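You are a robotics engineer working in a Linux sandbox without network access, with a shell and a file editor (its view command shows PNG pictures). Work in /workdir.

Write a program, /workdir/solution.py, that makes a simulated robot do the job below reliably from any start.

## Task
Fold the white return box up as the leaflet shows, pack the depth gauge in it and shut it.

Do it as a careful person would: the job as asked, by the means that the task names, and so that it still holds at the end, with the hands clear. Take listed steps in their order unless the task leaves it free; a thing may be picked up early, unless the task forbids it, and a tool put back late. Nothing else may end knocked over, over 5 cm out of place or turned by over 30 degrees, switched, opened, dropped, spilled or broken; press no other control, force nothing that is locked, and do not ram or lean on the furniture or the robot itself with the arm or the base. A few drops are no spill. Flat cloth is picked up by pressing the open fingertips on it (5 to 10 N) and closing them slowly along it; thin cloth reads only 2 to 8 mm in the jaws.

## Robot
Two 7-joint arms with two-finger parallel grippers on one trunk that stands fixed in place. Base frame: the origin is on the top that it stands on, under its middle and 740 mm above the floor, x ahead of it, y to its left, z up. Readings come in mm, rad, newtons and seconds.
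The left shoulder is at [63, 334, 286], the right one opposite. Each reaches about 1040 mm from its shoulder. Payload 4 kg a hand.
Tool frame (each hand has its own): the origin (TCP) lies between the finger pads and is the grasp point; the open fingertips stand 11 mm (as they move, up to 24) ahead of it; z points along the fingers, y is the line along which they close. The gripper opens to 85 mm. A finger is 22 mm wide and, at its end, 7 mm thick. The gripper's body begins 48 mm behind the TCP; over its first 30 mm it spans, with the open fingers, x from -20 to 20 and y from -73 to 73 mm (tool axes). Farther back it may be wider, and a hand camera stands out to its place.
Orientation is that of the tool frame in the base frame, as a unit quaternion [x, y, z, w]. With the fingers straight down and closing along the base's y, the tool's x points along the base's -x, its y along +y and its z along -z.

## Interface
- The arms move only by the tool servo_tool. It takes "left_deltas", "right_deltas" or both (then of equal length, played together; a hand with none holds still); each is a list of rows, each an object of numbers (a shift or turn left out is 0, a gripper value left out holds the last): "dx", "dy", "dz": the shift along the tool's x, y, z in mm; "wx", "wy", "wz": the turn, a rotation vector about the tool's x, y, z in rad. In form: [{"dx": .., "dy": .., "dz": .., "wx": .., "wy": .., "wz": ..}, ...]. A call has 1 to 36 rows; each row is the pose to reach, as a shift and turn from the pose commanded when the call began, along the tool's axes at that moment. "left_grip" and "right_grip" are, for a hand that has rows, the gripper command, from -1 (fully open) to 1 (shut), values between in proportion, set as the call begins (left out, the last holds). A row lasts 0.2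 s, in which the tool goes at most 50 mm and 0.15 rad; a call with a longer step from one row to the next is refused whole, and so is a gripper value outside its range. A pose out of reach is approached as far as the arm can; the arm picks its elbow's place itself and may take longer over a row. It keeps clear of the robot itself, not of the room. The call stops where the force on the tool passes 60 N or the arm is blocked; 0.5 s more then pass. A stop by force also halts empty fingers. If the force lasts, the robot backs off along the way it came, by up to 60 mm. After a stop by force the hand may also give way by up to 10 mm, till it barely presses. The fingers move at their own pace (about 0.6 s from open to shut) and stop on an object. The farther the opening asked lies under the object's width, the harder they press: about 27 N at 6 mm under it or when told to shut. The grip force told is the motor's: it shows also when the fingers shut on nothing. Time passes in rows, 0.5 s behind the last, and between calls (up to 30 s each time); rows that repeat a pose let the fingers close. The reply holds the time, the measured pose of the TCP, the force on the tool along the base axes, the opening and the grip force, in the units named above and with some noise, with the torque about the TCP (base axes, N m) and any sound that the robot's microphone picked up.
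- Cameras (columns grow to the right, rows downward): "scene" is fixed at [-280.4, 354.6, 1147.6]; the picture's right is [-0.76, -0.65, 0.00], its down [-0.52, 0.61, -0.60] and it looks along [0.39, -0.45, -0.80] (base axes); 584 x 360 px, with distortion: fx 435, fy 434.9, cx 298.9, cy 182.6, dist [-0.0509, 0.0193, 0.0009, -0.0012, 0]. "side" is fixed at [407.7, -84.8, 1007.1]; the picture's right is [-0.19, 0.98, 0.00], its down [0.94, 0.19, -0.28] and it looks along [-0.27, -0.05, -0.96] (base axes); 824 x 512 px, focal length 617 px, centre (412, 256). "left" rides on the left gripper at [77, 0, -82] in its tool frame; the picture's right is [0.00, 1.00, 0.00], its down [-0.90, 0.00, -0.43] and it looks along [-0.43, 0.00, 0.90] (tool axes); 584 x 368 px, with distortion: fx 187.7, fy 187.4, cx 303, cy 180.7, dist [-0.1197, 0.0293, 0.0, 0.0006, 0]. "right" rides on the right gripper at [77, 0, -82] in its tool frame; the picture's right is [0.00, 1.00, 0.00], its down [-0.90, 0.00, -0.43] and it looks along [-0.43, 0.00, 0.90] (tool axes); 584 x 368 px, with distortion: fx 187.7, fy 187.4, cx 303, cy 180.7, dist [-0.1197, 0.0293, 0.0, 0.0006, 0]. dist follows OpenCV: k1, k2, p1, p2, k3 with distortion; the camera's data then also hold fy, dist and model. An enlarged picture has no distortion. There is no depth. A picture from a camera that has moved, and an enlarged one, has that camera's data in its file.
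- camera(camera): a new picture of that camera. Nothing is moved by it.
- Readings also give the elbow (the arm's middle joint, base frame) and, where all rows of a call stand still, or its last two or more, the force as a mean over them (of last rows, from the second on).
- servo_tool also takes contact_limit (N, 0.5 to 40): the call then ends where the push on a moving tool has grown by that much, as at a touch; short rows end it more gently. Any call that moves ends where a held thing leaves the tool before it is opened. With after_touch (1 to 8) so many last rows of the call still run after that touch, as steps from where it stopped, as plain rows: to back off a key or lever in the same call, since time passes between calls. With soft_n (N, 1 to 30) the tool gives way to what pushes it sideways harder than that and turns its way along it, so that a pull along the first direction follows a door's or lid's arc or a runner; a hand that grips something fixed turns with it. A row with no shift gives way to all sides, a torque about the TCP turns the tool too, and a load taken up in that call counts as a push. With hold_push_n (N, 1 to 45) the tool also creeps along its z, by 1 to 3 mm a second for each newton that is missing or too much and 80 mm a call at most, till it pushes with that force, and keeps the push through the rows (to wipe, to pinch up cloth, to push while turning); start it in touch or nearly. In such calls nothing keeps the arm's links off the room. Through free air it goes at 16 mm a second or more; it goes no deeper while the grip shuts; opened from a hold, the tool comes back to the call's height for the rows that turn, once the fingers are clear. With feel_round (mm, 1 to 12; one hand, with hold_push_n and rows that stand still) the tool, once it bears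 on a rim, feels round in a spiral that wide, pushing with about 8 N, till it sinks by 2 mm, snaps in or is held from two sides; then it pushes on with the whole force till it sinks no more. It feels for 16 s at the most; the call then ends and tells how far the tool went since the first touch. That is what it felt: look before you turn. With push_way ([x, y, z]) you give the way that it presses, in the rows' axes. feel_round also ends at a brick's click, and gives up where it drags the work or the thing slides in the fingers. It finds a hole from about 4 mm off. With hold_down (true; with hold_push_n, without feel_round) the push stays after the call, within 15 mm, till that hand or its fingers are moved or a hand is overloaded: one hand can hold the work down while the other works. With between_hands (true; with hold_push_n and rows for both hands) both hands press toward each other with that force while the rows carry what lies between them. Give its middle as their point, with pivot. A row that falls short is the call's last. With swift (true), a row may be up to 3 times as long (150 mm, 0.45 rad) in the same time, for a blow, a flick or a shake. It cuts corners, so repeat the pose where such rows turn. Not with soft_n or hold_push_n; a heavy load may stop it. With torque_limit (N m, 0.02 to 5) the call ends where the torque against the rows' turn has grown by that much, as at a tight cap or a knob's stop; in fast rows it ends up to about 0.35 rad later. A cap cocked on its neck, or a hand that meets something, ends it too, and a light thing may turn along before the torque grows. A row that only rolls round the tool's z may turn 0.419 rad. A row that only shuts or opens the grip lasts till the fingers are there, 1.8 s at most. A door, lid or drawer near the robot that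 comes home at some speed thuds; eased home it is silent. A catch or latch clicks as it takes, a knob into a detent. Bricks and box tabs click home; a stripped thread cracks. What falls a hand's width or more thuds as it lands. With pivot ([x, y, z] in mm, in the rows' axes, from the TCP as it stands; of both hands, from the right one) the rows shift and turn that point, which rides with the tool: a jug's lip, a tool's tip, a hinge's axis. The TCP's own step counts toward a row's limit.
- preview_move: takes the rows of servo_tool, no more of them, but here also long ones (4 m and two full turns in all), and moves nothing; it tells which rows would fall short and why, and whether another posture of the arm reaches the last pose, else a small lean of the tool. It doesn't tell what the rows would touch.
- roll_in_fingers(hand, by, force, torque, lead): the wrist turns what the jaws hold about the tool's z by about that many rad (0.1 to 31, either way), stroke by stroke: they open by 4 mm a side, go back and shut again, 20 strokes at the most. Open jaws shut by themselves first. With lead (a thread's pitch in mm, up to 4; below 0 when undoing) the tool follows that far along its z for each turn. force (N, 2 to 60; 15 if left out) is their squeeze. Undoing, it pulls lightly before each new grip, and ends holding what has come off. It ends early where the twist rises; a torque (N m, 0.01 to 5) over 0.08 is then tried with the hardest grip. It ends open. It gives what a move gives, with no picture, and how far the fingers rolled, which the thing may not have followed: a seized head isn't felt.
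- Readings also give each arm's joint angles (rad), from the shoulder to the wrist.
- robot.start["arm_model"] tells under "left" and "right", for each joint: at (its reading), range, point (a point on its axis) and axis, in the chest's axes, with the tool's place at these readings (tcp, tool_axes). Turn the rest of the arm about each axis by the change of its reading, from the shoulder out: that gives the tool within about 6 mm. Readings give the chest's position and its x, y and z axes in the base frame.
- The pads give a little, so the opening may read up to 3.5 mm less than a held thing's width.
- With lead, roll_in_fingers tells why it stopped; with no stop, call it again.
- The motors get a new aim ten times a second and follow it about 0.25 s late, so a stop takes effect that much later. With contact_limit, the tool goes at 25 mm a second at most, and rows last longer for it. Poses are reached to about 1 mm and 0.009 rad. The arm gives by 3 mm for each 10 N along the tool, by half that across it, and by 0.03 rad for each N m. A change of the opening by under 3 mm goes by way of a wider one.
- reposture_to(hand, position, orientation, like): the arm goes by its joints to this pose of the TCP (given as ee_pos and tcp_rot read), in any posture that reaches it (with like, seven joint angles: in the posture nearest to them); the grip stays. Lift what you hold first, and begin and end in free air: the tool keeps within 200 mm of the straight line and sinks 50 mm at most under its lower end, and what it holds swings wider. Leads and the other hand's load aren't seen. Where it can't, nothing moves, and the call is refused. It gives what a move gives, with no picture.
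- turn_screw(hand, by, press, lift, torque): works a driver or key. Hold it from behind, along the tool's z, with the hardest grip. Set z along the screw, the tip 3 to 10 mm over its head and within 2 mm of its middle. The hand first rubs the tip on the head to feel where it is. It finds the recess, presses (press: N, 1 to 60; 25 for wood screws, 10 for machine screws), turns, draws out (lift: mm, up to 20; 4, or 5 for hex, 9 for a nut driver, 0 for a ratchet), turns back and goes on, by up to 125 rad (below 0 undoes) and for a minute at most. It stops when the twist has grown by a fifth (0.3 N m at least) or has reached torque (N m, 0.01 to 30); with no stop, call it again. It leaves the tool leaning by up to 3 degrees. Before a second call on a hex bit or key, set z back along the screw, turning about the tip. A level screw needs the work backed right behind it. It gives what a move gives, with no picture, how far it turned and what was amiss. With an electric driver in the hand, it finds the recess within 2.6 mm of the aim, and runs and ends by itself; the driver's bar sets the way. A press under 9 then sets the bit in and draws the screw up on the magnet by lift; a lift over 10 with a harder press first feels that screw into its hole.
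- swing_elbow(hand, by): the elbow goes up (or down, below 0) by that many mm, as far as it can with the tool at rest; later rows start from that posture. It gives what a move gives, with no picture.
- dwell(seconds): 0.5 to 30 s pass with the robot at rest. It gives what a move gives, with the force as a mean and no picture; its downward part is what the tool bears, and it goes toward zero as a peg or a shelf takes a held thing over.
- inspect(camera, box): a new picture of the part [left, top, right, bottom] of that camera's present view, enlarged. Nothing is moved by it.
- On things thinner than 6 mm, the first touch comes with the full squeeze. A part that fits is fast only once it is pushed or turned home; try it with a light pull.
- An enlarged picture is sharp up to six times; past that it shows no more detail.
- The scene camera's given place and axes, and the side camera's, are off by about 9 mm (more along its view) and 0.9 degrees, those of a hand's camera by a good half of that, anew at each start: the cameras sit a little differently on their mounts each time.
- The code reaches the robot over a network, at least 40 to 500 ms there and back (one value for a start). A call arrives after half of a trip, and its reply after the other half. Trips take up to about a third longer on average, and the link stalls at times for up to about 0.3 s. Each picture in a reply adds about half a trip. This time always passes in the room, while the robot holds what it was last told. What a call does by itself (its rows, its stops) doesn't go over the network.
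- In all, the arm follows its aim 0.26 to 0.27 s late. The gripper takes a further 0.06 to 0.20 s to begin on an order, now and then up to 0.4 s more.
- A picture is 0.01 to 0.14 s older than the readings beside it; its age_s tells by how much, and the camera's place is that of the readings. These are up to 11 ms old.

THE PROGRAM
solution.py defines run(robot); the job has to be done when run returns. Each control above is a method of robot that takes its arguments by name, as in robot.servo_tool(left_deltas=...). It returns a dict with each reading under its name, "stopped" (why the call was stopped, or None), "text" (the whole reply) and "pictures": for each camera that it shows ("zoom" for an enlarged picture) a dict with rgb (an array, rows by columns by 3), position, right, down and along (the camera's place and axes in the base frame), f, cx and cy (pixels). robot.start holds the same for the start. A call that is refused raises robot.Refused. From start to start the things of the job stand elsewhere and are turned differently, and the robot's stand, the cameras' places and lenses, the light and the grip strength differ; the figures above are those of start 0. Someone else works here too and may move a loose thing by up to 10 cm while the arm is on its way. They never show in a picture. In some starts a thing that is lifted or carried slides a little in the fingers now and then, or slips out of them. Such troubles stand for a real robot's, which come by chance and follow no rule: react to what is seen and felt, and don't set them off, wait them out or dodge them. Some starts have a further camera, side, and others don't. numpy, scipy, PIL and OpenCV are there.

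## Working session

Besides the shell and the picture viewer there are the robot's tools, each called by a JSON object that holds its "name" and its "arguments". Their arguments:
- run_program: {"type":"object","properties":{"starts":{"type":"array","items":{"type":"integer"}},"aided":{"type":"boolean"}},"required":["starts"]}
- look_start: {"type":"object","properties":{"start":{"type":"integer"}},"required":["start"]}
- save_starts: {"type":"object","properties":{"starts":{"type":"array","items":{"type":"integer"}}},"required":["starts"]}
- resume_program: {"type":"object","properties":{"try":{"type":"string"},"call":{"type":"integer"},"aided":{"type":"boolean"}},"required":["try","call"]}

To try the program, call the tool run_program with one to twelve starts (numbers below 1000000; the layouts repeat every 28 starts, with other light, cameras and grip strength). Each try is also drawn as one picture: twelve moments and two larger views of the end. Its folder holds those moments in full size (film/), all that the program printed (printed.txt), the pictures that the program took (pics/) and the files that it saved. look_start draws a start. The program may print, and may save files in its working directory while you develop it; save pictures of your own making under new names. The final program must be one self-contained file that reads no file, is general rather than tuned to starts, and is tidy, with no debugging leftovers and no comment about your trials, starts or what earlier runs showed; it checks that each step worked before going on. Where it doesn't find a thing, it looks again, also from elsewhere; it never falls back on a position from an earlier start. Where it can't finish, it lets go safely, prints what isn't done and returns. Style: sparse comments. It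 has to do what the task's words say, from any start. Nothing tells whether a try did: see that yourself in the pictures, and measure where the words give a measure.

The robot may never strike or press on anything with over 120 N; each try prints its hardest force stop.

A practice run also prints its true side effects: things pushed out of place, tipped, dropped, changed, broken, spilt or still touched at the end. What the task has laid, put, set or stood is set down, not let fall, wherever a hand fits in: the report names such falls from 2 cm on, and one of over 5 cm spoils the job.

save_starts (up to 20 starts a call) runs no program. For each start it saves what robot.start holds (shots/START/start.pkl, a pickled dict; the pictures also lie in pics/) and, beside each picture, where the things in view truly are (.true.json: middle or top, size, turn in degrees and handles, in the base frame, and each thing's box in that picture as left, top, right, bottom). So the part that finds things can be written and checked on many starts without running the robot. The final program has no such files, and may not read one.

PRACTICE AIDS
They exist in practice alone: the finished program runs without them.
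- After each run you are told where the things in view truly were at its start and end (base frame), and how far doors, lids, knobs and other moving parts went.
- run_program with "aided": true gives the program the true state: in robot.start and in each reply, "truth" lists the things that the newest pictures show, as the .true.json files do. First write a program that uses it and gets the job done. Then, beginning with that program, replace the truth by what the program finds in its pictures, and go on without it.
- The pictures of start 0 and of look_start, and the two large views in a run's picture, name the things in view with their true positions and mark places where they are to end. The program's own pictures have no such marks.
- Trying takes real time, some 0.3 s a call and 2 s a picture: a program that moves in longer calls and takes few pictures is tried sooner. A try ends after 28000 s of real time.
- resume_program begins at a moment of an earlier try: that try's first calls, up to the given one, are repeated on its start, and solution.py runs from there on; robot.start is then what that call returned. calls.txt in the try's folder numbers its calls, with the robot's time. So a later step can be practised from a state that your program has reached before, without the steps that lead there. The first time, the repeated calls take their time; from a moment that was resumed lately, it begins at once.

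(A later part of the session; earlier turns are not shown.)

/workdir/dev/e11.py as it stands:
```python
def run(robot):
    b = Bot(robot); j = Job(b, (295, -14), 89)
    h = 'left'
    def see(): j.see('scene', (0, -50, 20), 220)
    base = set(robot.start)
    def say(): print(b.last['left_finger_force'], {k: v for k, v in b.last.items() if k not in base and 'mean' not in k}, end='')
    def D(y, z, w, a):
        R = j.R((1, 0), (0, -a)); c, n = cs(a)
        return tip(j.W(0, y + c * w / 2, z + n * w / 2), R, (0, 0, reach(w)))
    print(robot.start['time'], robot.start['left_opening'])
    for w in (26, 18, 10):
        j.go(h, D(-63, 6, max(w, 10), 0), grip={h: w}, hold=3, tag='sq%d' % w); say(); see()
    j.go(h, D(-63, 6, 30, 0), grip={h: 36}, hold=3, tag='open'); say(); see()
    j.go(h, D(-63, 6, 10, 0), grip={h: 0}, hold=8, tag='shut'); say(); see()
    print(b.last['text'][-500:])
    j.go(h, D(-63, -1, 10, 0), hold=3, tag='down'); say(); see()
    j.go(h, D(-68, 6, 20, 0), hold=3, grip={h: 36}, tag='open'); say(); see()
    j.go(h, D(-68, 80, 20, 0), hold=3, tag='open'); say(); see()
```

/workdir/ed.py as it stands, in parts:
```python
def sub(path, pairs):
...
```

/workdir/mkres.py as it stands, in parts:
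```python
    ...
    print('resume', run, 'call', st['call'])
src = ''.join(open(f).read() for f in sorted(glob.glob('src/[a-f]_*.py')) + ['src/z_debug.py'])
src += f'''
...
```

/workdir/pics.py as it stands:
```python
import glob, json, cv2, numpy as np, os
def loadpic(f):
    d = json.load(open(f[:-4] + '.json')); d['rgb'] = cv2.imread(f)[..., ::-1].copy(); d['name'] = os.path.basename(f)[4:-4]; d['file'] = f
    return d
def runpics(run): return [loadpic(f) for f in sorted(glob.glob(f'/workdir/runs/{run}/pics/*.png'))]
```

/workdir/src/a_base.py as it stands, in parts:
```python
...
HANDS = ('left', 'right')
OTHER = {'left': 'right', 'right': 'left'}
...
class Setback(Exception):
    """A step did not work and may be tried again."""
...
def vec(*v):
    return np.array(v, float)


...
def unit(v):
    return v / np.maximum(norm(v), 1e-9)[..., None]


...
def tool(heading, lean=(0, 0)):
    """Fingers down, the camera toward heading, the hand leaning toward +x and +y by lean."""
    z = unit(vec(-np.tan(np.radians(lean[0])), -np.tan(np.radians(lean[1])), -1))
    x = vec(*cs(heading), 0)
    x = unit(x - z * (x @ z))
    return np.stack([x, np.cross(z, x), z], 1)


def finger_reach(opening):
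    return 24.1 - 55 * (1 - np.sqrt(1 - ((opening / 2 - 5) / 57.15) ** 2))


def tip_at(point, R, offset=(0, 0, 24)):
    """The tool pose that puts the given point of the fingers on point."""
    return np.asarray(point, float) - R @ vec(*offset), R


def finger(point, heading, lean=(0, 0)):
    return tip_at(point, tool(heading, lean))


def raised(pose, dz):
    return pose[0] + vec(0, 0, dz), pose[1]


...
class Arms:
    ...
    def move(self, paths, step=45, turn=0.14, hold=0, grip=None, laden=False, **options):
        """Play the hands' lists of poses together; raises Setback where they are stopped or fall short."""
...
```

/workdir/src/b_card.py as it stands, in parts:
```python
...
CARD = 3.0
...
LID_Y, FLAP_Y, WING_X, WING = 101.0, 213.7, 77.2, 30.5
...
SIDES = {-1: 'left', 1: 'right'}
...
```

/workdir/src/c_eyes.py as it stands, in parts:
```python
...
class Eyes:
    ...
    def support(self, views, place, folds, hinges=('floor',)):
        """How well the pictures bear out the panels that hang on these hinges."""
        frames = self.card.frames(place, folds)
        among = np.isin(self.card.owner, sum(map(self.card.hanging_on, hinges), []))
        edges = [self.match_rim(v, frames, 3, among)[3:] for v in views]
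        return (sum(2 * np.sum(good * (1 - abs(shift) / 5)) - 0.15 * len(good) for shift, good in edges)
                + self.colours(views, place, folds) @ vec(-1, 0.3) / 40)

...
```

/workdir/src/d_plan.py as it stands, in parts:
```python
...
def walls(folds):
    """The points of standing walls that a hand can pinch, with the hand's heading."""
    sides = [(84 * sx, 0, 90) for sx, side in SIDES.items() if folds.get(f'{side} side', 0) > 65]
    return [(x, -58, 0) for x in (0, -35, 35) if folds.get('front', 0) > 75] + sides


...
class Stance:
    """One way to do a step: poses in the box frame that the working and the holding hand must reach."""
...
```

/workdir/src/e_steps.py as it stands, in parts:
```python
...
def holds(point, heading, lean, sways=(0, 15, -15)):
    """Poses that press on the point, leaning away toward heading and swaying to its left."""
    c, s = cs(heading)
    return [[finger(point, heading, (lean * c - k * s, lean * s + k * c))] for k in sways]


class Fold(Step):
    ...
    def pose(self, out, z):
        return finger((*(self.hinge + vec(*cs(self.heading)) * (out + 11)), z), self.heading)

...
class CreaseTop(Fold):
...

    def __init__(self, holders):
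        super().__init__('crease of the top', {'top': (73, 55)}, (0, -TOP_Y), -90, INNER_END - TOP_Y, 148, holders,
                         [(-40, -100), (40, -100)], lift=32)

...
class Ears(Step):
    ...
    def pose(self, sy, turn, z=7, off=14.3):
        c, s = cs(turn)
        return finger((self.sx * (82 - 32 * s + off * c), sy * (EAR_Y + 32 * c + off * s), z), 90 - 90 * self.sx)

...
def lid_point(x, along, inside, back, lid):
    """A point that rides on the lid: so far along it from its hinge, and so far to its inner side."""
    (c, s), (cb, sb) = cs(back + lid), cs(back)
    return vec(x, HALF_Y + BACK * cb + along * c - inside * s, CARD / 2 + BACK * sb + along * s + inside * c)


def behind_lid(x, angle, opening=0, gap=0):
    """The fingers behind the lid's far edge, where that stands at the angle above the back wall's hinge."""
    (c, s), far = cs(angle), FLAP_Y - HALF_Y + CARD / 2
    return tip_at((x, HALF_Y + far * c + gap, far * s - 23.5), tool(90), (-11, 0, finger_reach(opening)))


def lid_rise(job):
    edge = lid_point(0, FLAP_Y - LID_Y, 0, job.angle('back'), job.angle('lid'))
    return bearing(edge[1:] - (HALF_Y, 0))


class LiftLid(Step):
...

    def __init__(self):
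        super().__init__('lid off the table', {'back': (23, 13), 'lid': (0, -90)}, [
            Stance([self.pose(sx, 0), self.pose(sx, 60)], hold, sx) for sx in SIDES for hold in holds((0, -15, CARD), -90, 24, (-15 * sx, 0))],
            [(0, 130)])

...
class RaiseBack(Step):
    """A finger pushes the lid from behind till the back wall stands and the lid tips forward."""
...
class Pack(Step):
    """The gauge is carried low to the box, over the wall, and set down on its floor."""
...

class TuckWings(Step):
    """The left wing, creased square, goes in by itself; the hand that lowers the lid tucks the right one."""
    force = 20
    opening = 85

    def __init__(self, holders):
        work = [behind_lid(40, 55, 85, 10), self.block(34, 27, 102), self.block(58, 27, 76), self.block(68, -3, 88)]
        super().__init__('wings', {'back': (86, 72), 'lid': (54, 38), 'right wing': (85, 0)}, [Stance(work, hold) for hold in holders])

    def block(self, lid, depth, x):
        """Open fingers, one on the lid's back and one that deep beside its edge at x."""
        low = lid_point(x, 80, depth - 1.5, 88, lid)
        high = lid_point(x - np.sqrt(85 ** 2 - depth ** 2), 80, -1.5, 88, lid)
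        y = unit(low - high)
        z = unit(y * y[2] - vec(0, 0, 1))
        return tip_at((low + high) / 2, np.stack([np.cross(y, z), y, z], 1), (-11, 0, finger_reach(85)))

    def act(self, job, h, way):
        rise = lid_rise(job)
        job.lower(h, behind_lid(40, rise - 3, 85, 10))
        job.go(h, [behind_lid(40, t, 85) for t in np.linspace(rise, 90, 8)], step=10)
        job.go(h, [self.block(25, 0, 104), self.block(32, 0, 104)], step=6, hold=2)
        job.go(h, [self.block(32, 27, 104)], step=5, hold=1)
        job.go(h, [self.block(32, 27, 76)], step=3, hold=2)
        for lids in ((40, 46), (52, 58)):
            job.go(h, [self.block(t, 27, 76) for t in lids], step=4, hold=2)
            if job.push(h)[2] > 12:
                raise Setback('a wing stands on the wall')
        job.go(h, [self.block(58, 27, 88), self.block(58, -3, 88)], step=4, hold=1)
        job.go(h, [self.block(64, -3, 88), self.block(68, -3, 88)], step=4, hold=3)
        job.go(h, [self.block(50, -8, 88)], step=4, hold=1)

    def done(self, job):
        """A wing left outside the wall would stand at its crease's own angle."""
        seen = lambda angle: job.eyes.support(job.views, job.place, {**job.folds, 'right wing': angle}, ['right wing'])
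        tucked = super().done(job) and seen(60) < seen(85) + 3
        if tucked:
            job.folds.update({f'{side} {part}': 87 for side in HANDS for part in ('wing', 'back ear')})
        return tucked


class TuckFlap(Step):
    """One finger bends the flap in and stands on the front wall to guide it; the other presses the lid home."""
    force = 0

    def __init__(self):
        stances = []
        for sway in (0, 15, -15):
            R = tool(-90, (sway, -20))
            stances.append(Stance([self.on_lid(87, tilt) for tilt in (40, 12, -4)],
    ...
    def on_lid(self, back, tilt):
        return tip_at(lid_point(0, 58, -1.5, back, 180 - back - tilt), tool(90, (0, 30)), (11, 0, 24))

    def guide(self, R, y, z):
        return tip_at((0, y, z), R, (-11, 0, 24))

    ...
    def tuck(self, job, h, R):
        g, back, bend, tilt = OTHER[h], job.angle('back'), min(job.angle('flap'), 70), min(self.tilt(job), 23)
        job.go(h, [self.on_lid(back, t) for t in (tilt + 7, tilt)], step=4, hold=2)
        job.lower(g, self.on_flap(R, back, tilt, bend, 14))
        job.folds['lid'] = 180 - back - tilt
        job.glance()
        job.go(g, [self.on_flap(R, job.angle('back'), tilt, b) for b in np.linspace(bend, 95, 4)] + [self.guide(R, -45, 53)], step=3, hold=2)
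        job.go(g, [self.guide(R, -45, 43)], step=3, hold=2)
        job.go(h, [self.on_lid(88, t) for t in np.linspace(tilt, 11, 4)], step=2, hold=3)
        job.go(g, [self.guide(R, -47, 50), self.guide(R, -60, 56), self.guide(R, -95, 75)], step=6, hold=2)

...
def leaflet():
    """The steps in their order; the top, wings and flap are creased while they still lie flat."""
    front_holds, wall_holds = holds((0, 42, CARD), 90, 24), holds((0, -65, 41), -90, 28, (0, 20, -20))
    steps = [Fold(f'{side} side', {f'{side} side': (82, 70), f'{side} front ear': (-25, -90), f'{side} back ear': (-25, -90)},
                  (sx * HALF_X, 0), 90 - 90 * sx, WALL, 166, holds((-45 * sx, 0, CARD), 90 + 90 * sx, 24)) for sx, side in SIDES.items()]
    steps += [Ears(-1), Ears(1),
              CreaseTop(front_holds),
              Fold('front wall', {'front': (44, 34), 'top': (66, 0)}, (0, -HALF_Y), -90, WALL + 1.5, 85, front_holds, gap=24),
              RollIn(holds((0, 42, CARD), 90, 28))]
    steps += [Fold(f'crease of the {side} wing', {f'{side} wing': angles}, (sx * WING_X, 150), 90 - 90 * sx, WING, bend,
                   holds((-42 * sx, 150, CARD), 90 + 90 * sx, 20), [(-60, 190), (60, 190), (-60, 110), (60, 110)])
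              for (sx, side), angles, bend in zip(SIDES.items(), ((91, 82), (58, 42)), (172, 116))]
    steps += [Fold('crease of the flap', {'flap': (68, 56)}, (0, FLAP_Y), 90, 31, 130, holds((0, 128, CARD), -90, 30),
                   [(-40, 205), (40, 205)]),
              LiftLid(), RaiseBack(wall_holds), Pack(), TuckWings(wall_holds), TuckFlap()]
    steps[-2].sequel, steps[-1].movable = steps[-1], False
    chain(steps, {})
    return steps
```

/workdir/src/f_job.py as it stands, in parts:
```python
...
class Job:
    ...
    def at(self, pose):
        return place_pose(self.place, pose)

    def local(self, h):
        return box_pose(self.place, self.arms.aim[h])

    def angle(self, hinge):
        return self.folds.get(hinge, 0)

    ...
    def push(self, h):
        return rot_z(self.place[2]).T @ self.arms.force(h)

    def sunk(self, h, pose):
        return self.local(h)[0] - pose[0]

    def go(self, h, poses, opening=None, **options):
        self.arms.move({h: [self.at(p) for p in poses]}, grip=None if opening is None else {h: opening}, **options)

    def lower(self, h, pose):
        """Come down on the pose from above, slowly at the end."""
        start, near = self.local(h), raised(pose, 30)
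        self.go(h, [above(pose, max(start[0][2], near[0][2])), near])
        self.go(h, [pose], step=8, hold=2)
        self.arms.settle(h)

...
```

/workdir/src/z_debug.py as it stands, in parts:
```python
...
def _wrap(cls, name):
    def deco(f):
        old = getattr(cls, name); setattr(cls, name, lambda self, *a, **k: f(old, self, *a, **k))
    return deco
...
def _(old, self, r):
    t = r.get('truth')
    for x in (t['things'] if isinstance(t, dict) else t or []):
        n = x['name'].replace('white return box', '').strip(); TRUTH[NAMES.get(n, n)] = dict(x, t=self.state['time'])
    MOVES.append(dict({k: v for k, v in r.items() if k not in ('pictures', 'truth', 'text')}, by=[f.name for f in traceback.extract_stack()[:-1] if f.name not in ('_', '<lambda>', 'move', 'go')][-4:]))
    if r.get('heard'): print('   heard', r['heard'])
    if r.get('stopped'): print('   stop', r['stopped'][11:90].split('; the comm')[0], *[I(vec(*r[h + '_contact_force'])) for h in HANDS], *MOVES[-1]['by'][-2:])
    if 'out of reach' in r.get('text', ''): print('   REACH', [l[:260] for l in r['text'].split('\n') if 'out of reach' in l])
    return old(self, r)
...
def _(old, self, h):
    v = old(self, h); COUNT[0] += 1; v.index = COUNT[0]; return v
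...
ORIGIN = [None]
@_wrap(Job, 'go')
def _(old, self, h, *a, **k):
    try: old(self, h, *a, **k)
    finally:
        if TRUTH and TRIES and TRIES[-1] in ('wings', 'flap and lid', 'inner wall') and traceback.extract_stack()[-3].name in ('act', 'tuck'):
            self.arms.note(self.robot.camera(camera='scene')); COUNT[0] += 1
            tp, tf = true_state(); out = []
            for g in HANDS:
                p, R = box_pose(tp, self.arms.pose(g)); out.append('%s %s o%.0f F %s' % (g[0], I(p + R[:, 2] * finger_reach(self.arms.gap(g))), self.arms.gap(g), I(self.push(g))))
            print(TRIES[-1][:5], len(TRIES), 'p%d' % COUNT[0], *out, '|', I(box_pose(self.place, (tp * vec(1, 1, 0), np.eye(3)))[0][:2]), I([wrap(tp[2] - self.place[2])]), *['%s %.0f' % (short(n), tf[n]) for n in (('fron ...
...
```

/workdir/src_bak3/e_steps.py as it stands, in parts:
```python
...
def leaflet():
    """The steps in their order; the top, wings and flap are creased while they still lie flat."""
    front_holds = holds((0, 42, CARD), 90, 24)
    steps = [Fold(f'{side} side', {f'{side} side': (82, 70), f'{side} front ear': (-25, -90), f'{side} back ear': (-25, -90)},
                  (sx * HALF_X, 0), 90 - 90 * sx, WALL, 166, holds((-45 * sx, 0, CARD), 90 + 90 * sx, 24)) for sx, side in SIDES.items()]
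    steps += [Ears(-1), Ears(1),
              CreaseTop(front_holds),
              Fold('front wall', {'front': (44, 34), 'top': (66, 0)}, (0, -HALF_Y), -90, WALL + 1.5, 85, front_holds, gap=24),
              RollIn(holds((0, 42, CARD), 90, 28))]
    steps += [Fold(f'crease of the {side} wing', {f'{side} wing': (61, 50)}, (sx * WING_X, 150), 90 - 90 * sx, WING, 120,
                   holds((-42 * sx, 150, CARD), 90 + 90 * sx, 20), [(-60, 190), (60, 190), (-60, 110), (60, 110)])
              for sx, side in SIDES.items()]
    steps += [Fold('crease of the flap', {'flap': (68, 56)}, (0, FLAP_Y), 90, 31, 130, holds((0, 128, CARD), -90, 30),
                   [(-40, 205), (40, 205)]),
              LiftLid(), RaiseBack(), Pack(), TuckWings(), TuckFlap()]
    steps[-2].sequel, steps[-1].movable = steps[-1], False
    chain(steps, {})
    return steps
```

```bash
cd /workdir; cat ed.py | head -30; cat mock.py | head -120; cat e10.py; cat e11.py; cat mb.py
```

```text
def sub(path, pairs):
    s = open(path).read()
    for a, b in pairs:
        if isinstance(a, tuple):
            i = s.index(a[0]); j = s.index(a[1], i) if a[1] else len(s); s = s[:i] + b + s[j:]
        else:
            assert s.count(a) == 1, (path, a, s.count(a)); s = s.replace(a, b)
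    open(path, 'w').write(s)
"""Kinematic mock: no physics; looks return what the step should have left. Catches Python errors and shows plans."""
exec(open('/workdir/dv.py').read())
import traceback
class R:
    class Refused(Exception): pass
    def __init__(s, n):
        s.start = cam.load(n); s.st = dict(s.start); s.t = 0; s.pics = [p for p in runpics(f'048_start{n}')]; s.calls = 0; s.k = 0
        s.hand = [p for p in s.pics if p['name'] in HANDS and '/000_' not in p['file']]
    def rep(s): s.calls += 1; return dict(s.st, stopped=None, text='', time=s.t)
    def servo_tool(s, **a):
        for h in HANDS:
            if h + '_deltas' in a:
                D = a[h + '_deltas']; assert 1 <= len(D) <= 36; prev = np.zeros(6)
                for d in D:
                    v = vec(*d.values()); assert norm(v[:3] - prev[:3]) <= 50 and norm(rot_log(rot(prev[3:]).T @ rot(v[3:]))) <= .15; prev = v
                Rm = Rotation.from_quat(s.st[h + '_tcp_rot']).as_matrix()
                s.st[h + '_ee_pos'] = vec(*s.st[h + '_ee_pos']) + Rm @ v[:3]; s.st[h + '_tcp_rot'] = Rotation.from_matrix(Rm @ rot(v[3:])).as_quat()
                o = 42.5 * (1 - a[h + '_grip']); s.st[h + '_opening'] = 52 if abs(o - 42) < .1 else o
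                x = Rm[:, 0]; s.st[h + '_mean force'] = vec(*x[:2] * 20, 8)
        s.t += .2 * len(D) + .7; return s.rep()
    def reposture_to(s, hand, position, orientation, like):
        s.st[hand + '_ee_pos'], s.st[hand + '_tcp_rot'] = position, orientation; return s.rep()
    def swing_elbow(s, hand, by): return s.rep()
    def dwell(s, seconds): return s.rep()
    def camera(s, camera):
        p = [p for p in s.pics if p['name'] == 'scene'][0] if camera == 'scene' else s.hand[s.k % 4]; s.k += camera != 'scene'
        return dict(s.rep(), pictures={camera: p})
def fake_sight(self, usual, half, turns):
    self.nlook = getattr(self, 'nlook', 0) + 2; self.views = []
    self.folds = {**self.folds, **usual}; return True
Job.sight = fake_sight
Arms.lift_elbow = lambda self, h: None
Eyes.support = lambda *a: 0
RollIn.done = lambda self, job: job.folds.update(self.usual) or True
def wrapm(name, f):
    old = getattr(Job, name); setattr(Job, name, lambda self, *a, **k: f(old, self, *a, **k))
def _s(old, self):
    global find_gauge
    find_gauge = FG; old(self); find_gauge = lambda views, c, *a: (self.gauge.copy(), 1.0)
FG = find_gauge
wrapm('survey', _s)
def _c(old, self): self.eyes.bare = lambda *a: 0; self.eyes.refine = lambda v, p, f, *a, **k: Fit(p, f, 1, 100, 0); old(self)
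wrapm('calibrate', _c)
def _sl(old, self, c): old(self, c); OUT.append('>%s' % self.place.round().astype(int).tolist())
wrapm('slide', _sl)
def _g(old, self, e, **k): old(self, e, **k); OUT.append('G%s' % self.gauge.round().astype(int).tolist())
wrapm('carry_gauge', _g)
def _a(old, self, st):
    r = old(self, st); OUT.append('%d%s' % (15 - len(st), r[0][0])); return r
wrapm('arrange', _a)
_m = Arms.move
def mv(self, paths, **k):
    r = _m(self, paths, **k)
    P = getattr(JOB[0], 'planner', None)
    if P:
        for h, p in paths.items():
            m = P.room(h, stacked(p)).min()
            if m < -8:
                q = p[int(P.room(h, stacked(p)).argmin())]; c, rr = self.balls(h, *q); sp = norm(c[8] - self.shoulder[h])
                why = 'tbl' if self.ease(h, *q, c, rr) > m + .1 else 'near' if abs(sp - 252 - m) < .1 else 'far' if abs(710 - sp - m) < .1 else 'roll' if abs(1.5 * (172 - abs(self.roll(h, *q))) - m) < .1 else 'bend' if abs(2.5 * (113 - np.degrees(np.arccos(unit(c[8] - c[12]) @ q[1][:, 2]))) - m) < .1 else 'pillar%d@%d,%d,%d' % ((norm(c[:13, None, :2] - self.feet).min(-1) - rr[:13]).argmin(), *q[0])
                w = '(%s %s %d %s)' % (h[0], why, m // 10 * 10, traceback.extract_stack()[-2].name)
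                if w not in OUT[-4:]: OUT.append(w)
        m = self.apart(self.aim, skip=8)
        w = '(apart %d %s)' % (m // 10 * 10, [f.name for f in traceback.extract_stack()[:-1] if f.name not in ('go', 'lower')][-1])
        if m < -5 and w not in OUT[-4:]: OUT.append(w)
    return r
Arms.move = mv
JOB = [None]; _i = Job.__init__
def ini(self, r): _i(self, r); JOB[0] = self
Job.__init__ = ini
for n in map(int, sys.argv[1:]):
    OUT = []; r = R(n); t = time.time(); run(r)
    print(n, ' '.join(OUT[:70]).replace(', ', ','), '| sim %.0f cpu %.0f' % (r.t, time.time() - t), flush=True)
"""Replay the looks of runs with the present locate, carrying the folds along."""
exec(open('/workdir/ev.py').read())
ST = leaflet()
for spec in sys.argv[1:]:
    run, *rng = spec.split(':'); r = Run(run); a, b = (int(rng[0]), int(rng[1])) if rng else (0, len(r.log)); folds = dict(r.log[a - 1]['truth'][1]) if a else {}
    for i in range(a, min(b, len(r.log))):
        L, E, V = r.get(i); tp, tf = L['truth']; usual = L['usual']
        if L['near'] and usual: folds.update({k: v for k, v in usual.items()}); usual = {}
        if usual: usual = [s for s in ST if s.usual and next(iter(s.usual)) == next(iter(usual)) and set(usual) <= set(s.usual) and abs(s.usual[next(iter(usual))] - usual[next(iter(usual))]) < 3][0]; folds.update({n: usual.before.get(n, 0) for n in usual.usual}); usual = usual.usual
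        t = time.time(); fit = E.locate(V, L['before'][0], folds, usual, L['half'], L['turns']); bare = E.bare(V, fit.place, fit.folds)
        ok = fit.count >= 40 and fit.share > .18 and bare < .1
        if ok: folds = fit.folds
        e = wrap(fit.place - tp); bad = ['%s %.0f/%.0f' % (short(n), fit.folds.get(n, 0), x) for n, x in tf.items() if abs(fit.folds.get(n, 0) - x) > 12 or n in usual]
        if usual or not ok or abs(e).max() > 2: print(run[-7:], i, 'n' * L['near'], '' if ok else 'FAILED', e.round(1), 'sh %.2f b %.2f' % (fit.share, bare), *bad, '%.0fs' % (time.time() - t), flush=True)
        if 'left wing' in usual and 'lid' in usual and fit.folds['back'] > 72: folds.update({f'{side} {part}': 86 for side in HANDS for part in ('wing', 'back ear')})
        if 'inner' in usual and fit.folds['front'] > 80: folds.update(usual, **{f'{side} {part}': 89 for side in HANDS for part in ('side', 'front ear')})
"""RUN LOOK hinge...: support against one hinge's angle about the true state"""
exec(open('/workdir/ev.py').read())
r = Run(sys.argv[1]); L, E, V = r.get(int(sys.argv[2])); tp, tf = L['truth']
fit = E.refine(V, tp, tf); print(wrap(fit.place - tp), 'share %.2f n %d support %.0f' % (fit.share, fit.count, E.support(V, fit.place, tf)))
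for n in sys.argv[3:]:
    print(n, round(tf[n]), ' '.join('%d:%.0f' % (a, E.support(V, fit.place, {**tf, n: a}, [n])) for a in range(int(tf[n] // 5 * 5) - 30, 100, 5)))
cv2.imwrite('/tmp/o.png', np.vstack([overlay(E, v, fit.place, tf) for v in V])[..., ::-1])
"""python3 mb.py RUN LOOK_A LOOK_B: the moves between two looks, fingertips in the true box frame of look A."""
exec(open('/workdir/ev.py').read())
run, a, b = sys.argv[1], int(sys.argv[2]), int(sys.argv[3]); r = Run(run); M = pickle.load(open(f'runs/{run}/moves.pkl', 'rb'))
tp = r.log[a]['truth'][0]; tp = r.log[a]['place'] if tp is None else tp; B = rot_z(tp[2]).T; I = lambda v: ','.join('%.0f' % x for x in v); last = {}
for i, m in enumerate(M):
    if 'left_ee_pos' in m and r.log[a]['time'] < m['time'] <= r.log[b]['time']:
        out = []
        for h in HANDS:
            R = Rotation.from_quat(m[h + '_tcp_rot']).as_matrix(); o = m[h + '_opening']
            tip = B @ (vec(*m[h + '_ee_pos']) + R[:, 2] * finger_reach(o) - tp * vec(1, 1, 0))
            out.append('%s %s o%.0f F %s' % (h[0], I(tip), o, I(B @ vec(*m.get(h + '_mean force', m[h + '_contact_force'])))))
        print(i + 1, m['by'][-1], ' | '.join(out), (m['stopped'] or '')[11:60], m.get('heard') or '')
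for L in r.log[a:b + 1]:
    if L['truth'][0] is not None: print(I(box_pose(tp, (L['truth'][0] * vec(1, 1, 0), np.eye(3)))[0][:2]), I([wrap(L['truth'][0][2] - tp[2])]), {short(n): round(v) for n, v in L['truth'][1].items() if n in ('back', 'lid', 'flap', 'left wing', 'right wing', 'front', 'top', 'inner')})
```

```bash
cd /workdir; cat > /tmp/p.py <<'EOF'
from ed import sub
sub('src/e_steps.py', [
(('class TuckWings(Step):', 'class TuckFlap(Step):'), '''class TuckWings(Step):
    """One hand holds the lid half shut; then both hands press the wings in and lower it between the walls."""
    force = 13
    opening = 85
    squeeze = False

    def __init__(self):
        stances = [Stance([behind_lid(61 * sx, 55, 85, 10), self.block(sx, 35, 27, 104), self.block(sx, 58, 27, 75), self.block(sx, 68, -3, 88)],
                          [finger((-55 * sx, -58, 47), 90 + 90 * sx, (-25 * sx, -12)), self.prod(sx, 35, 108), self.prod(sx, 58, 75)], sx)
                   for sx in SIDES]
        super().__init__('wings', {'back': (86, 72), 'lid': (54, 38), 'left wing': (85, 0), 'right wing': (85, 0)}, stances)

    def block(self, sx, lid, depth, x, span=85):
        """Open fingers, one on the lid's back and one that deep beside its edge at x."""
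        low = lid_point(sx * x, 80, depth - 1.5, 88, lid)
        high = lid_point(sx * (x - np.sqrt(span ** 2 - depth ** 2)), 80, -1.5, 88, lid)
        y = unit(low - high) * sx
        z = unit(y * y[2] - vec(0, 0, 1))
        return tip_at((low + high) / 2, np.stack([np.cross(y, z), y, z], 1), (-11, 0, finger_reach(span)))

    def prod(self, sx, lid, x):
        """Shut fingers beside the other wing."""
        return tip_at(lid_point(-sx * x, 80, 20, 88, lid), tool(90 + 90 * sx, (-20 * sx, 0)), (-11, 0, 24))

    def act(self, job, h, sx):
        g, rise, span = OTHER[h], lid_rise(job), 85

        def both(*rows, **options):
            job.go_both({h: [self.block(sx, lid, 27, a, span) for lid, a, _ in rows], g: [self.prod(sx, lid, b) for lid, _, b in rows]},
                        step=3, hold=2, grip={h: span})

        job.lower(h, behind_lid(61 * sx, rise - 3, 85, 10))
        job.go(h, [behind_lid(61 * sx, t, 85) for t in np.linspace(rise, 90, 8)], step=10)
        job.go(h, [self.block(sx, 25, 0, 104), self.block(sx, 35, 0, 104)], step=6, hold=2)
        job.go(h, [self.block(sx, 35, 27, 104)], step=5, hold=1)
        p, R = job.local(g)
        job.go(g, [(p + (0, 0, 12), R)], step=4)
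        job.go(g, [(p + (-55 * sx, 0, 18), R), self.prod(sx, 35, 108)], step=12, hold=1)
        if self.squeeze:
            for x in (97, 90, 83, 75):
                span = float(np.hypot(x - 23.4, 27))
                both((35, x, x))
        else:
            both((35, 98, 90), (35, 81, 75), (35, 75, 75))
        for lids in ((41, 47), (53, 58)):
            both(*[(lid, 75, 75) for lid in lids])
            if job.push(h)[2] + job.push(g)[2] > 14:
                raise Setback('a wing stands on the wall')
        both((58, 88, 88))
        job.go(g, [self.prod(sx, 58, 100), raised(self.prod(sx, 58, 125), 10)], step=8)
        job.go(h, [self.block(sx, lid, -3, 88, span) for lid in (58, 64, 68)], step=4, hold=2)
        job.go(h, [self.block(sx, 50, -8, 88, span)], step=4, hold=1)

    def done(self, job):
        """A wing left outside the wall would stand at its crease's own angle."""
        seen = lambda wing, angle: job.eyes.support(job.views, job.place, {**job.folds, wing: angle}, [wing])
        tucked = super().done(job) and all(seen(f'{side} wing', 60) < seen(f'{side} wing', 85) + 3 for side in HANDS)
        if tucked:
            job.folds.update({f'{side} {part}': 86 for side in HANDS for part in ('wing', 'back ear')})
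        return tucked


'''),
("    def __init__(self, holders):\n        work = [behind_lid(0, 25, gap=15), behind_lid(0, 60), self.pose(35)]\n        super().__init__('back wall', {'back': (46, 36), 'lid': (14, -10)}, [Stance(work, hold) for hold in holders])",
 "    def __init__(self):\n        work = [behind_lid(0, 25, gap=15), behind_lid(0, 60), self.pose(35)]\n        super().__init__('back wall', {'back': (46, 36), 'lid': (14, -10)},\n                         [Stance(work, hold) for hold in holds((0, -66, 41), -90, 33, (0, 20, -20))])"),
("front_holds, wall_holds = holds((0, 42, CARD), 90, 24), holds((0, -65, 41), -90, 28, (0, 20, -20))", "front_holds = holds((0, 42, CARD), 90, 24)"),
("{f'{side} wing': angles}, (sx * WING_X, 150), 90 - 90 * sx, WING, bend,", "{f'{side} wing': (61, 48)}, (sx * WING_X, 150), 90 - 90 * sx, WING, 118,"),
("for (sx, side), angles, bend in zip(SIDES.items(), ((91, 82), (58, 42)), (172, 116))]", "for sx, side in SIDES.items()]"),
("RaiseBack(wall_holds), Pack(), TuckWings(wall_holds)", "RaiseBack(), Pack(), TuckWings()"),
("+ [self.guide(R, -45, 53)], step=3, hold=2)\n        job.go(g, [self.guide(R, -45, 43)], step=3, hold=2)\n        job.go(h, [self.on_lid(88, t) for t in np.linspace(tilt, 11, 4)], step=2, hold=3)\n        job.go(g, [self.guide(R, -47, 50), self.guide(R, -60, 56), self.guide(R, -95, 75)], step=6, hold=2)",
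 "+ [self.guide(R, -47, 53)], step=3, hold=2)\n        job.go(g, [self.guide(R, -47, 43)], step=3, hold=2)\n        job.go(h, [self.on_lid(88, t) for t in np.linspace(tilt, 9.5, 4)], step=2, hold=3)\n        job.go(g, [self.guide(R, -47, 50), self.guide(R, -62, 53), self.guide(R, -95, 75)], step=6, hold=2)"),
])
sub('src/f_job.py', [
("    def sunk(self, h, pose):\n        return self.local(h)[0] - pose[0]\n\n", ""),
("        self.arms.move({h: [self.at(p) for p in poses]}, grip=None if opening is None else {h: opening}, **options)\n",
 "        self.go_both({h: poses}, grip=None if opening is None else {h: opening}, **options)\n\n    def go_both(self, paths, **options):\n        self.arms.move({h: [*map(self.at, poses)] for h, poses in paths.items()}, **options)\n"),
])
sub('src/z_debug.py', [
("@_wrap(Job, 'go')\ndef _(old, self, h, *a, **k):\n    try: old(self, h, *a, **k)", "@_wrap(Job, 'go_both')\ndef _(old, self, *a, **k):\n    try: old(self, *a, **k)"),
("traceback.extract_stack()[-3].name in ('act', 'tuck')", "'lower' not in [f.name for f in traceback.extract_stack()] and 'press' not in [f.name for f in traceback.extract_stack()]"),
("'<lambda>', 'move', 'go')", "'<lambda>', 'move', 'go', 'go_both')"),
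])
EOF
python3 /tmp/p.py; grep -n "sunk" src/*.py; for s in 27 7 12 3 15 18 22; do echo == $s; grep -E "^ +L[0-9]+" runs/072_start$s/printed.txt | cut -c1-150 | head -40; done
```

```text
== 27
  L8   rs 82/82 
  L13   ls 62/79 
  L14   ls 61/79 
  L15n   ls 62/79 
  L16   ls 84/86 
  L19   lfe 96/84 lbe 80/82 
  L26   rfe 96/82 rbe 0/-34 
  L27   rfe 96/82 rbe 0/-34 
  L28n   rfe 96/82 rbe 0/-34 
  L29   rfe 82/82 rbe 82/80 
  L32   top 15/14 
  L35   top 66/75 
  L38   top 70/69 fro 43/44 
  L41   inn 94/98 top 93/81 fro 90/89 
  L44   lw 57/59 
  L47   rw 54/58 
  L54   fla 68/70 
  L57   bac 23/23 
  L60   bac 46/46 lid 13/14 
  L65   bac 90/90 lw 85/86 rw 85/85 lid 54/53 
  L68  [-1.6 -0.7  0.1] bac 91/90 lid 93/91 fla 88/90 
== 7
  L0  [ 0.  -5.3 -0.4] 
  L1  [-0.8 -3.1 -0.5] 
  L10   ls 63/77 
  L11   ls 62/77 
  L12n   ls 63/77 
  L13   ls 88/86 
  L18   rs 78/79 
  L21   lbe 80/80 lfe 94/82 
  L22  [ 2.4 -1.1 -0.4] 
  L31   rbe 83/83 rfe 83/82 
  L34  [-0.8 -1.8 -0.4] top 7/8 
  L37   top 65/74 
  L40  [-0.1 -2.6  0.4] fro 42/40 top 69/70 
  L42n  [-0.  -2.5  0.6] 
  L43  [-0.1 -2.  -0.1] fro 88/89 top 82/81 inn 96/97 
  L46   lw 5/2 
  L49   lw 55/59 
  L52   rw 57/59 
  L57  [-0.4 -2.3 -0.8] 
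  L59  [-0.9 -1.5 -0.7] fla 65/67 
  L62   bac 16/17 
  L65   lid 13/14 bac 46/46 
  L69n  [ 2.5  1.9 -0.1] 
  L70   lw 62/59 lid 25/24 bac 49/49 rw 67/48 
  L71   rw 67/48 
  L72   rw 67/48 
  L73   rw 67/48 
  L74n  [ 1.9 -0.6 -0.3] rw 67/48 
  L75  [ 0.3 -2.   0.1] lw 69/59 lid 30/30 bac 51/50 rw 34/35 
  L76  [-0.4 -3.  -0.2] 
  L78  [ 0.9 -2.7  0.5] 
  L79n  [ 1.9 -3.5 -0.5] 
  L80  [ 0.8 -1.9  0.1] lw 63/59 lid 32/32 bac 51/50 rw 38/37 
  L81  [ 1.3 -3.3 -0.2] 
  L82  [ 0.6 -2.3 -0. ] 
  L85   lw 63/59 lid 34/34 bac 51/50 rw 41/42 
== 12
  L0  [-0.   2.4  0.1] 
  L6   ls 84/79 
  L8n   ls 96/79 
  L9   ls 95/79 rs 81/80 
  L10   ls 94/79 
  L11n   ls 94/79 
  L12   lbe 80/81 lfe 82/84 
  L17   rfe 85/85 rbe 82/81 
  L22   top 79/78 
  L24n FAILED  
  L25  [-1.6  0.5 -0.8] fro 44/44 top 69/68 
  L28   ls 74/88 fro 87/89 top 82/81 inn 96/98 
  L34   lw 60/62 
  L39   rw 53/54 
  L42   fla 71/71 
  L47   bac 26/24 
  L50   lid 10/13 bac 49/46 
  L54   ls 74/89 
  L55   ls 74/89 
  L57  [ 0.9  3.8 -0.1] lw 85/85 lid 57/53 bac 86/90 rw 85/85 
  L60  [-1.7  0.9 -0.6] fla 88/88 lid 94/93 bac 90/91 
== 3
  L8   ls 86/79 
  L11  [-0.8  1.5 -0.1] rs 81/80 
  L13n  [-0.3  2.8 -0.2] 
  L14  [-0.4  1.8 -0.2] lbe -4/82 lfe 0/80 
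  L15  [-0.3  1.9 -0.2] lbe -4/82 lfe 0/80 
  L16n  [-0.6  2.3 -0.2] lbe -4/82 lfe 0/80 
  L17  [ 0.2  1.8 -0.2] lbe 82/85 lfe 82/84 
  L22   rfe 82/81 rbe 81/83 
  L26n FAILED  
  L27   top 76/75 
  L30   top 66/66 fro 45/43 
  L33  [-0.2  1.7  0. ] inn 45/33 top 69/69 fro 54/52 
  L36   inn 96/97 top 82/82 fro 88/89 
  L41   lw 57/60 
  L44   rw 54/56 
  L47   fla 72/71 
  L52   bac 24/24 
  L55   bac 48/46 lid 11/14 
  L64 FAILED [122.4 134.  173.7] lw 61/91 bac 46/76 lid 14/38 rw 61/56 tilt 69
  L65 FAILED [122.4 134.  173.7] lw 61/91 bac 46/76 lid 14/38 rw 61/56 tilt 69
  L66 FAILED [122.4 134.  173.7] lw 61/91 bac 46/76 lid 14/38 rw 61/56 tilt 69
  L67 FAILED [122.4 134.  173.7] lw 61/91 bac 46/76 lid 14/38 rw 61/56 tilt 69
  L68 FAILED [122.4 134.  173.7] lw 61/91 bac 46/76 lid 14/38 rw 61/56 tilt 69
== 15
  L3   ls 80/81 
  L8   rs 85/84 
  L14   rbe 80/80 rfe 80/80 
  L21   lbe 82/-25 lfe 82/24 
  L22   lbe 82/-25 lfe 82/24 
  L23 FAILED [ 23.2 -23.7  65.3] lbe 82/-25 lfe 82/24 
  L24   lbe 82/-25 lfe 82/24 
  L25   lbe 82/-25 lfe 82/24 
  L26n   lbe 82/-25 lfe 82/24 
  L27   lbe 82/-23 lfe 82/40 top 57/9 inn 0/71 
  L28   lbe 82/-23 lfe 82/40 top 57/9 inn 0/71 
  L29n  [-2.   0.8 -0.2] lbe 82/-23 lfe 82/40 top 57/9 inn 0/71 
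  L30   lbe 82/-23 lfe 82/40 fro 0/0 top 61/9 inn 0/71 
  L31   lbe 82/-23 lfe 82/40 top 61/9 inn 0/71 
  L32n   lbe 82/-23 lfe 82/40 top 61/9 inn 0/71 
  L33  [ 2.2  2.  -0.2] lbe 82/-22 lfe 82/66 fro 35/35 top 75/9 inn 0/71 
  L34  [ 2.2  1.  -0.2] lbe 82/-22 lfe 82/66 top 75/9 inn 0/71 
  L35  [ 2.3 -0.4  0.4] lbe 82/-21 lfe 82/62 top 75/9 inn 0/71 
  L36   lbe 82/-21 lfe 82/62 top 75/9 inn 0/71 
  L37n  [0.3 2.1 0.6] lbe 82/-21 lfe 82/62 top 75/9 inn 0/71 
  L38   lbe 82/-21 fro 38/42 top 42/9 inn 39/71 
  L39   lbe 82/-21 top 42/9 inn 39/71 
  L40n   lbe 82/-21 top 42/9 inn 39/71 
  L41   lbe 82/-21 fro 46/50 top 72/10 inn 14/74 
  L42   lbe 82/-21 top 72/10 inn 14/74 
  L43n   lbe 82/-21 top 72/10 inn 14/74 
  L44   lbe 82/-21 fro 52/51 top 49/32 inn 33/74 
  L45   lbe 82/-21 top 49/32 inn 33/74 
  L46n   lbe 82/-21 top 49/32 inn 33/74 
  L47   lbe 82/-21 fro 51/51 top 40/32 inn -5/74 
== 18
  L6  [-0.3  2.3  0.1] 
  L7n  [-0.7  2.8  0.1] 
  L8  [0.9 2.3 0.1] rs 82/81 
  L11   ls 64/79 
  L12   ls 63/79 
  L13n   ls 63/79 
  L14   ls 82/86 
  L16n   ls 69/86 
  L17   lfe 82/82 lbe 84/84 
  L19n  [0.6 2.1 0.2] ls 68/82 
  L20   rfe 83/81 rbe 82/82 
  L22n FAILED  
  L23  [ 0.8  1.5 -0.2] top 10/11 
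  L25n FAILED  
  L26   top 79/75 
  L28n FAILED  
  L29  [1.5 1.7 0.2] top 69/68 fro 45/44 
  L32  [ 1.2  2.2 -0.1] inn 94/97 top 93/82 fro 89/89 ls 68/89 
  L37   lw 61/64 
  L40   rw 64/63 
  L43   fla 69/66 
  L48   bac 22/23 
  L51   bac 47/46 lid 13/15 
  L55n  [2.  2.6 0. ] tilt 1
  L56   bac 46/45 rw 69/63 lid 14/14 lw 85/64 
  L57   lw 85/64 
  L58   lw 85/64 
  L59  [ 1.9  0.6 -0.4] lw 85/64 
  L60  [ 2.2  0.9 -0.4] lw 85/64 
  L61   ls 75/89 lw 85/64 
  L62  [-0.5  1.7  0.1] lw 85/64 
  L63   lw 85/64 
  L64n FAILED  lw 85/64 
  L65  [2.4 1.5 0.2] bac 47/48 rw 65/63 lid 28/28 lw 63/64 
  L70 FAILED [50.  -6.7  5.7] bac 46/48 rw 61/64 lid 14/27 lw 61/64 tilt 61
  L71 FAILED [51.  -6.7  5.7] bac 46/49 rw 61/64 lid 14/28 lw 61/64 tilt 60
  L72  [-0.6  2.3  0.3] bac 44/49 rw 75/63 lid 18/24 lw 60/64 
== 22
  L9   ls 82/83 
  L13   rs 84/82 
  L20   lfe 81/80 lbe 79/80 
  L29   rbe 81/80 rfe 80/80 
  L37  [-2.6 -2.3 -0.4] top 68/75 
  L39n FAILED  
  L40  [-1.6 -1.7 -0.5] fro 48/45 top 65/66 
  L49   fro 86/89 top 95/80 inn 96/99 
  L54   lw 62/63 
  L57  [-2.9  0.1 -0.3] 
  L61   rw 64/65 
  L66   fla 69/69 
  L68  [-2.3  0.6  0.5] 
  L73   bac 24/24 
  L76   bac 54/46 lid 4/14 
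  L77n  [-3.2  1.  -0.2] 
  L82n  [ 3.4  0.9 -0.1] 
  L83  [ 1.5  2.7 -0.5] lw 64/63 bac 53/49 lid 26/30 rw 90/65 
  L84  [-2.   1.1 -0.1] rw 90/65 
  L85  [-3.2  0.1  0. ] rw 90/65 
  L86   rw 90/65 
  L87n   rw 90/65 
  L88  [-1.8  1.3 -0.1] lw 85/83 bac 84/85 lid 55/53 rw 76/84 
  L90   bac 87/86 lid 53/53 fla 68/69 
  L92   bac 86/87 lid 54/54 fla 67/69 
  L94   bac 84/84 lid 54/53 fla 68/69 
  L96   bac 85/85 lid 55/54 fla 68/69 
```

```bash
cd /workdir; cat ev.py dv.py | head -70; nproc
```

```text
exec(open('/workdir/dv.py').read())
import pickle
short = lambda n: ''.join(w[0] for w in n.split()) if ' ' in n else n[:3]
class Run:
    def __init__(s, run):
        s.run = run; s.log = pickle.load(open(f'/workdir/runs/{run}/log.pkl', 'rb'))
        s.files = [f for f in sorted(glob.glob(f'/workdir/runs/{run}/pics/*.png')) if '/000_' not in f]
    def get(s, i):
        L = s.log[i]; E = Eyes(None); E.mount, E.certainty, E.brown = L['mount'], L['certainty'], L['brown']
        return L, E, [View(loadpic(s.files[k - 1]), h, E) for k, h in L['views']]
import sys, time; sys.path.insert(0,'/workdir')
from pics import *; import cam
for f in sorted(glob.glob('/workdir/src/[a-f]_*.py')): exec(compile(open(f).read(), f, 'exec'))
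np.set_printoptions(precision=2, suppress=True, linewidth=200)
def overlay(E, v, place, folds, k=2):
    im = cv2.resize(v.picture['rgb'], None, fx=k, fy=k, interpolation=cv2.INTER_CUBIC)
    pick, uv, n, s, good = E.match_rim(v, E.card.frames(place, folds), 2)
    for p, g, d in zip(uv, good, s): cv2.circle(im, tuple((p * k * 4 - 2).round().astype(int)), 4, (0, 255, 0) if g and abs(d) < 1 else (255, 200, 0) if g else (255, 0, 0), -1, cv2.LINE_AA, 2)
    return im
def views_of(run, E, skip0=True): return [View(p, p['name'], E) for p in runpics(run) if p['name'] in HANDS and not (skip0 and '/000_' in p['file'])]
2
```

```bash
cd /workdir; export OMP_NUM_THREADS=1
(python3 e11.py 072_start27 13 "left side"; cp /tmp/o.png /tmp/o27.png;  python3 e11.py 072_start7 10 "left side"; cp /tmp/o.png /tmp/o7.png; python3 e11.py 072_start18 11 "left side"; python3 e11.py 072_start3 14 "left front ear" "left back ear"; cp /tmp/o.png /tmp/o3.png; python3 e11.py 072_start15 21 "left front ear" "left back ear" ; cp /tmp/o.png /tmp/o15.png; python3 e11.py 072_start18 56 "left wing"; python3 e11.py 072_start22 83 "right wing"; cp /tmp/o.png /tmp/o22.png ) 2>&1
python3 -c "
import cv2, numpy as np
a=[cv2.imread(f'/tmp/o{n}.png') for n in (27,3)]
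cv2.imwrite('/tmp/oo.png', cv2.resize(np.hstack(a), None, fx=.8, fy=.8, interpolation=cv2.INTER_AREA))"
```

```text
[0.32 0.5  0.05] share 0.55 n 324 support 830
left side 79 45:291 50:285 55:291 60:319 65:320 70:292 75:316 80:326 85:324 90:323 95:318
[-0.22  0.29 -0.3 ] share 0.67 n 386 support 864
left side 77 45:366 50:368 55:394 60:422 65:422 70:393 75:433 80:436 85:409 90:376 95:366
[-0.27  1.19 -0.05] share 0.48 n 284 support 755
left side 79 45:277 50:271 55:271 60:286 65:293 70:276 75:288 80:294 85:289 90:284 95:282
[-0.45  1.66 -0.17] share 0.60 n 332 support 872
left front ear 80 45:323 50:322 55:322 60:320 65:320 70:320 75:320 80:320 85:319 90:319 95:319
left back ear 82 50:323 55:323 60:323 65:321 70:320 75:320 80:319 85:319 90:319 95:318
[-0.59 -0.06  0.32] share 0.43 n 247 support 659
left front ear 24 -10:303 -5:303 0:308 5:305 10:304 15:306 20:311 25:312 30:308 35:302 40:301 45:300 50:300 55:300 60:299 65:297 70:297 75:297 80:297 85:296 90:296 95:296
left back ear -25 -60:297 -55:299 -50:299 -45:304 -40:306 -35:316 -30:327 -25:336 -20:327 -15:314 -10:305 -5:299 0:296 5:298 10:296 15:297 20:297 25:297 30:297 35:298 40:297 45:298 50:299 55:299 60:297 65:297 70:297 75:297 80:298 85:297 90:297 95:297
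[-0.16  0.49 -0.36] share 0.41 n 233 support 559
left wing 64 30:131 35:135 40:154 45:165 50:145 55:145 60:162 65:165 70:164 75:163 80:163 85:165 90:164 95:163
[-0.44  1.35 -0.26] share 0.37 n 179 support 338
right wing 65 35:136 40:134 45:131 50:131 55:132 60:132 65:132 70:133 75:136 80:138 85:141 90:144 95:145
```

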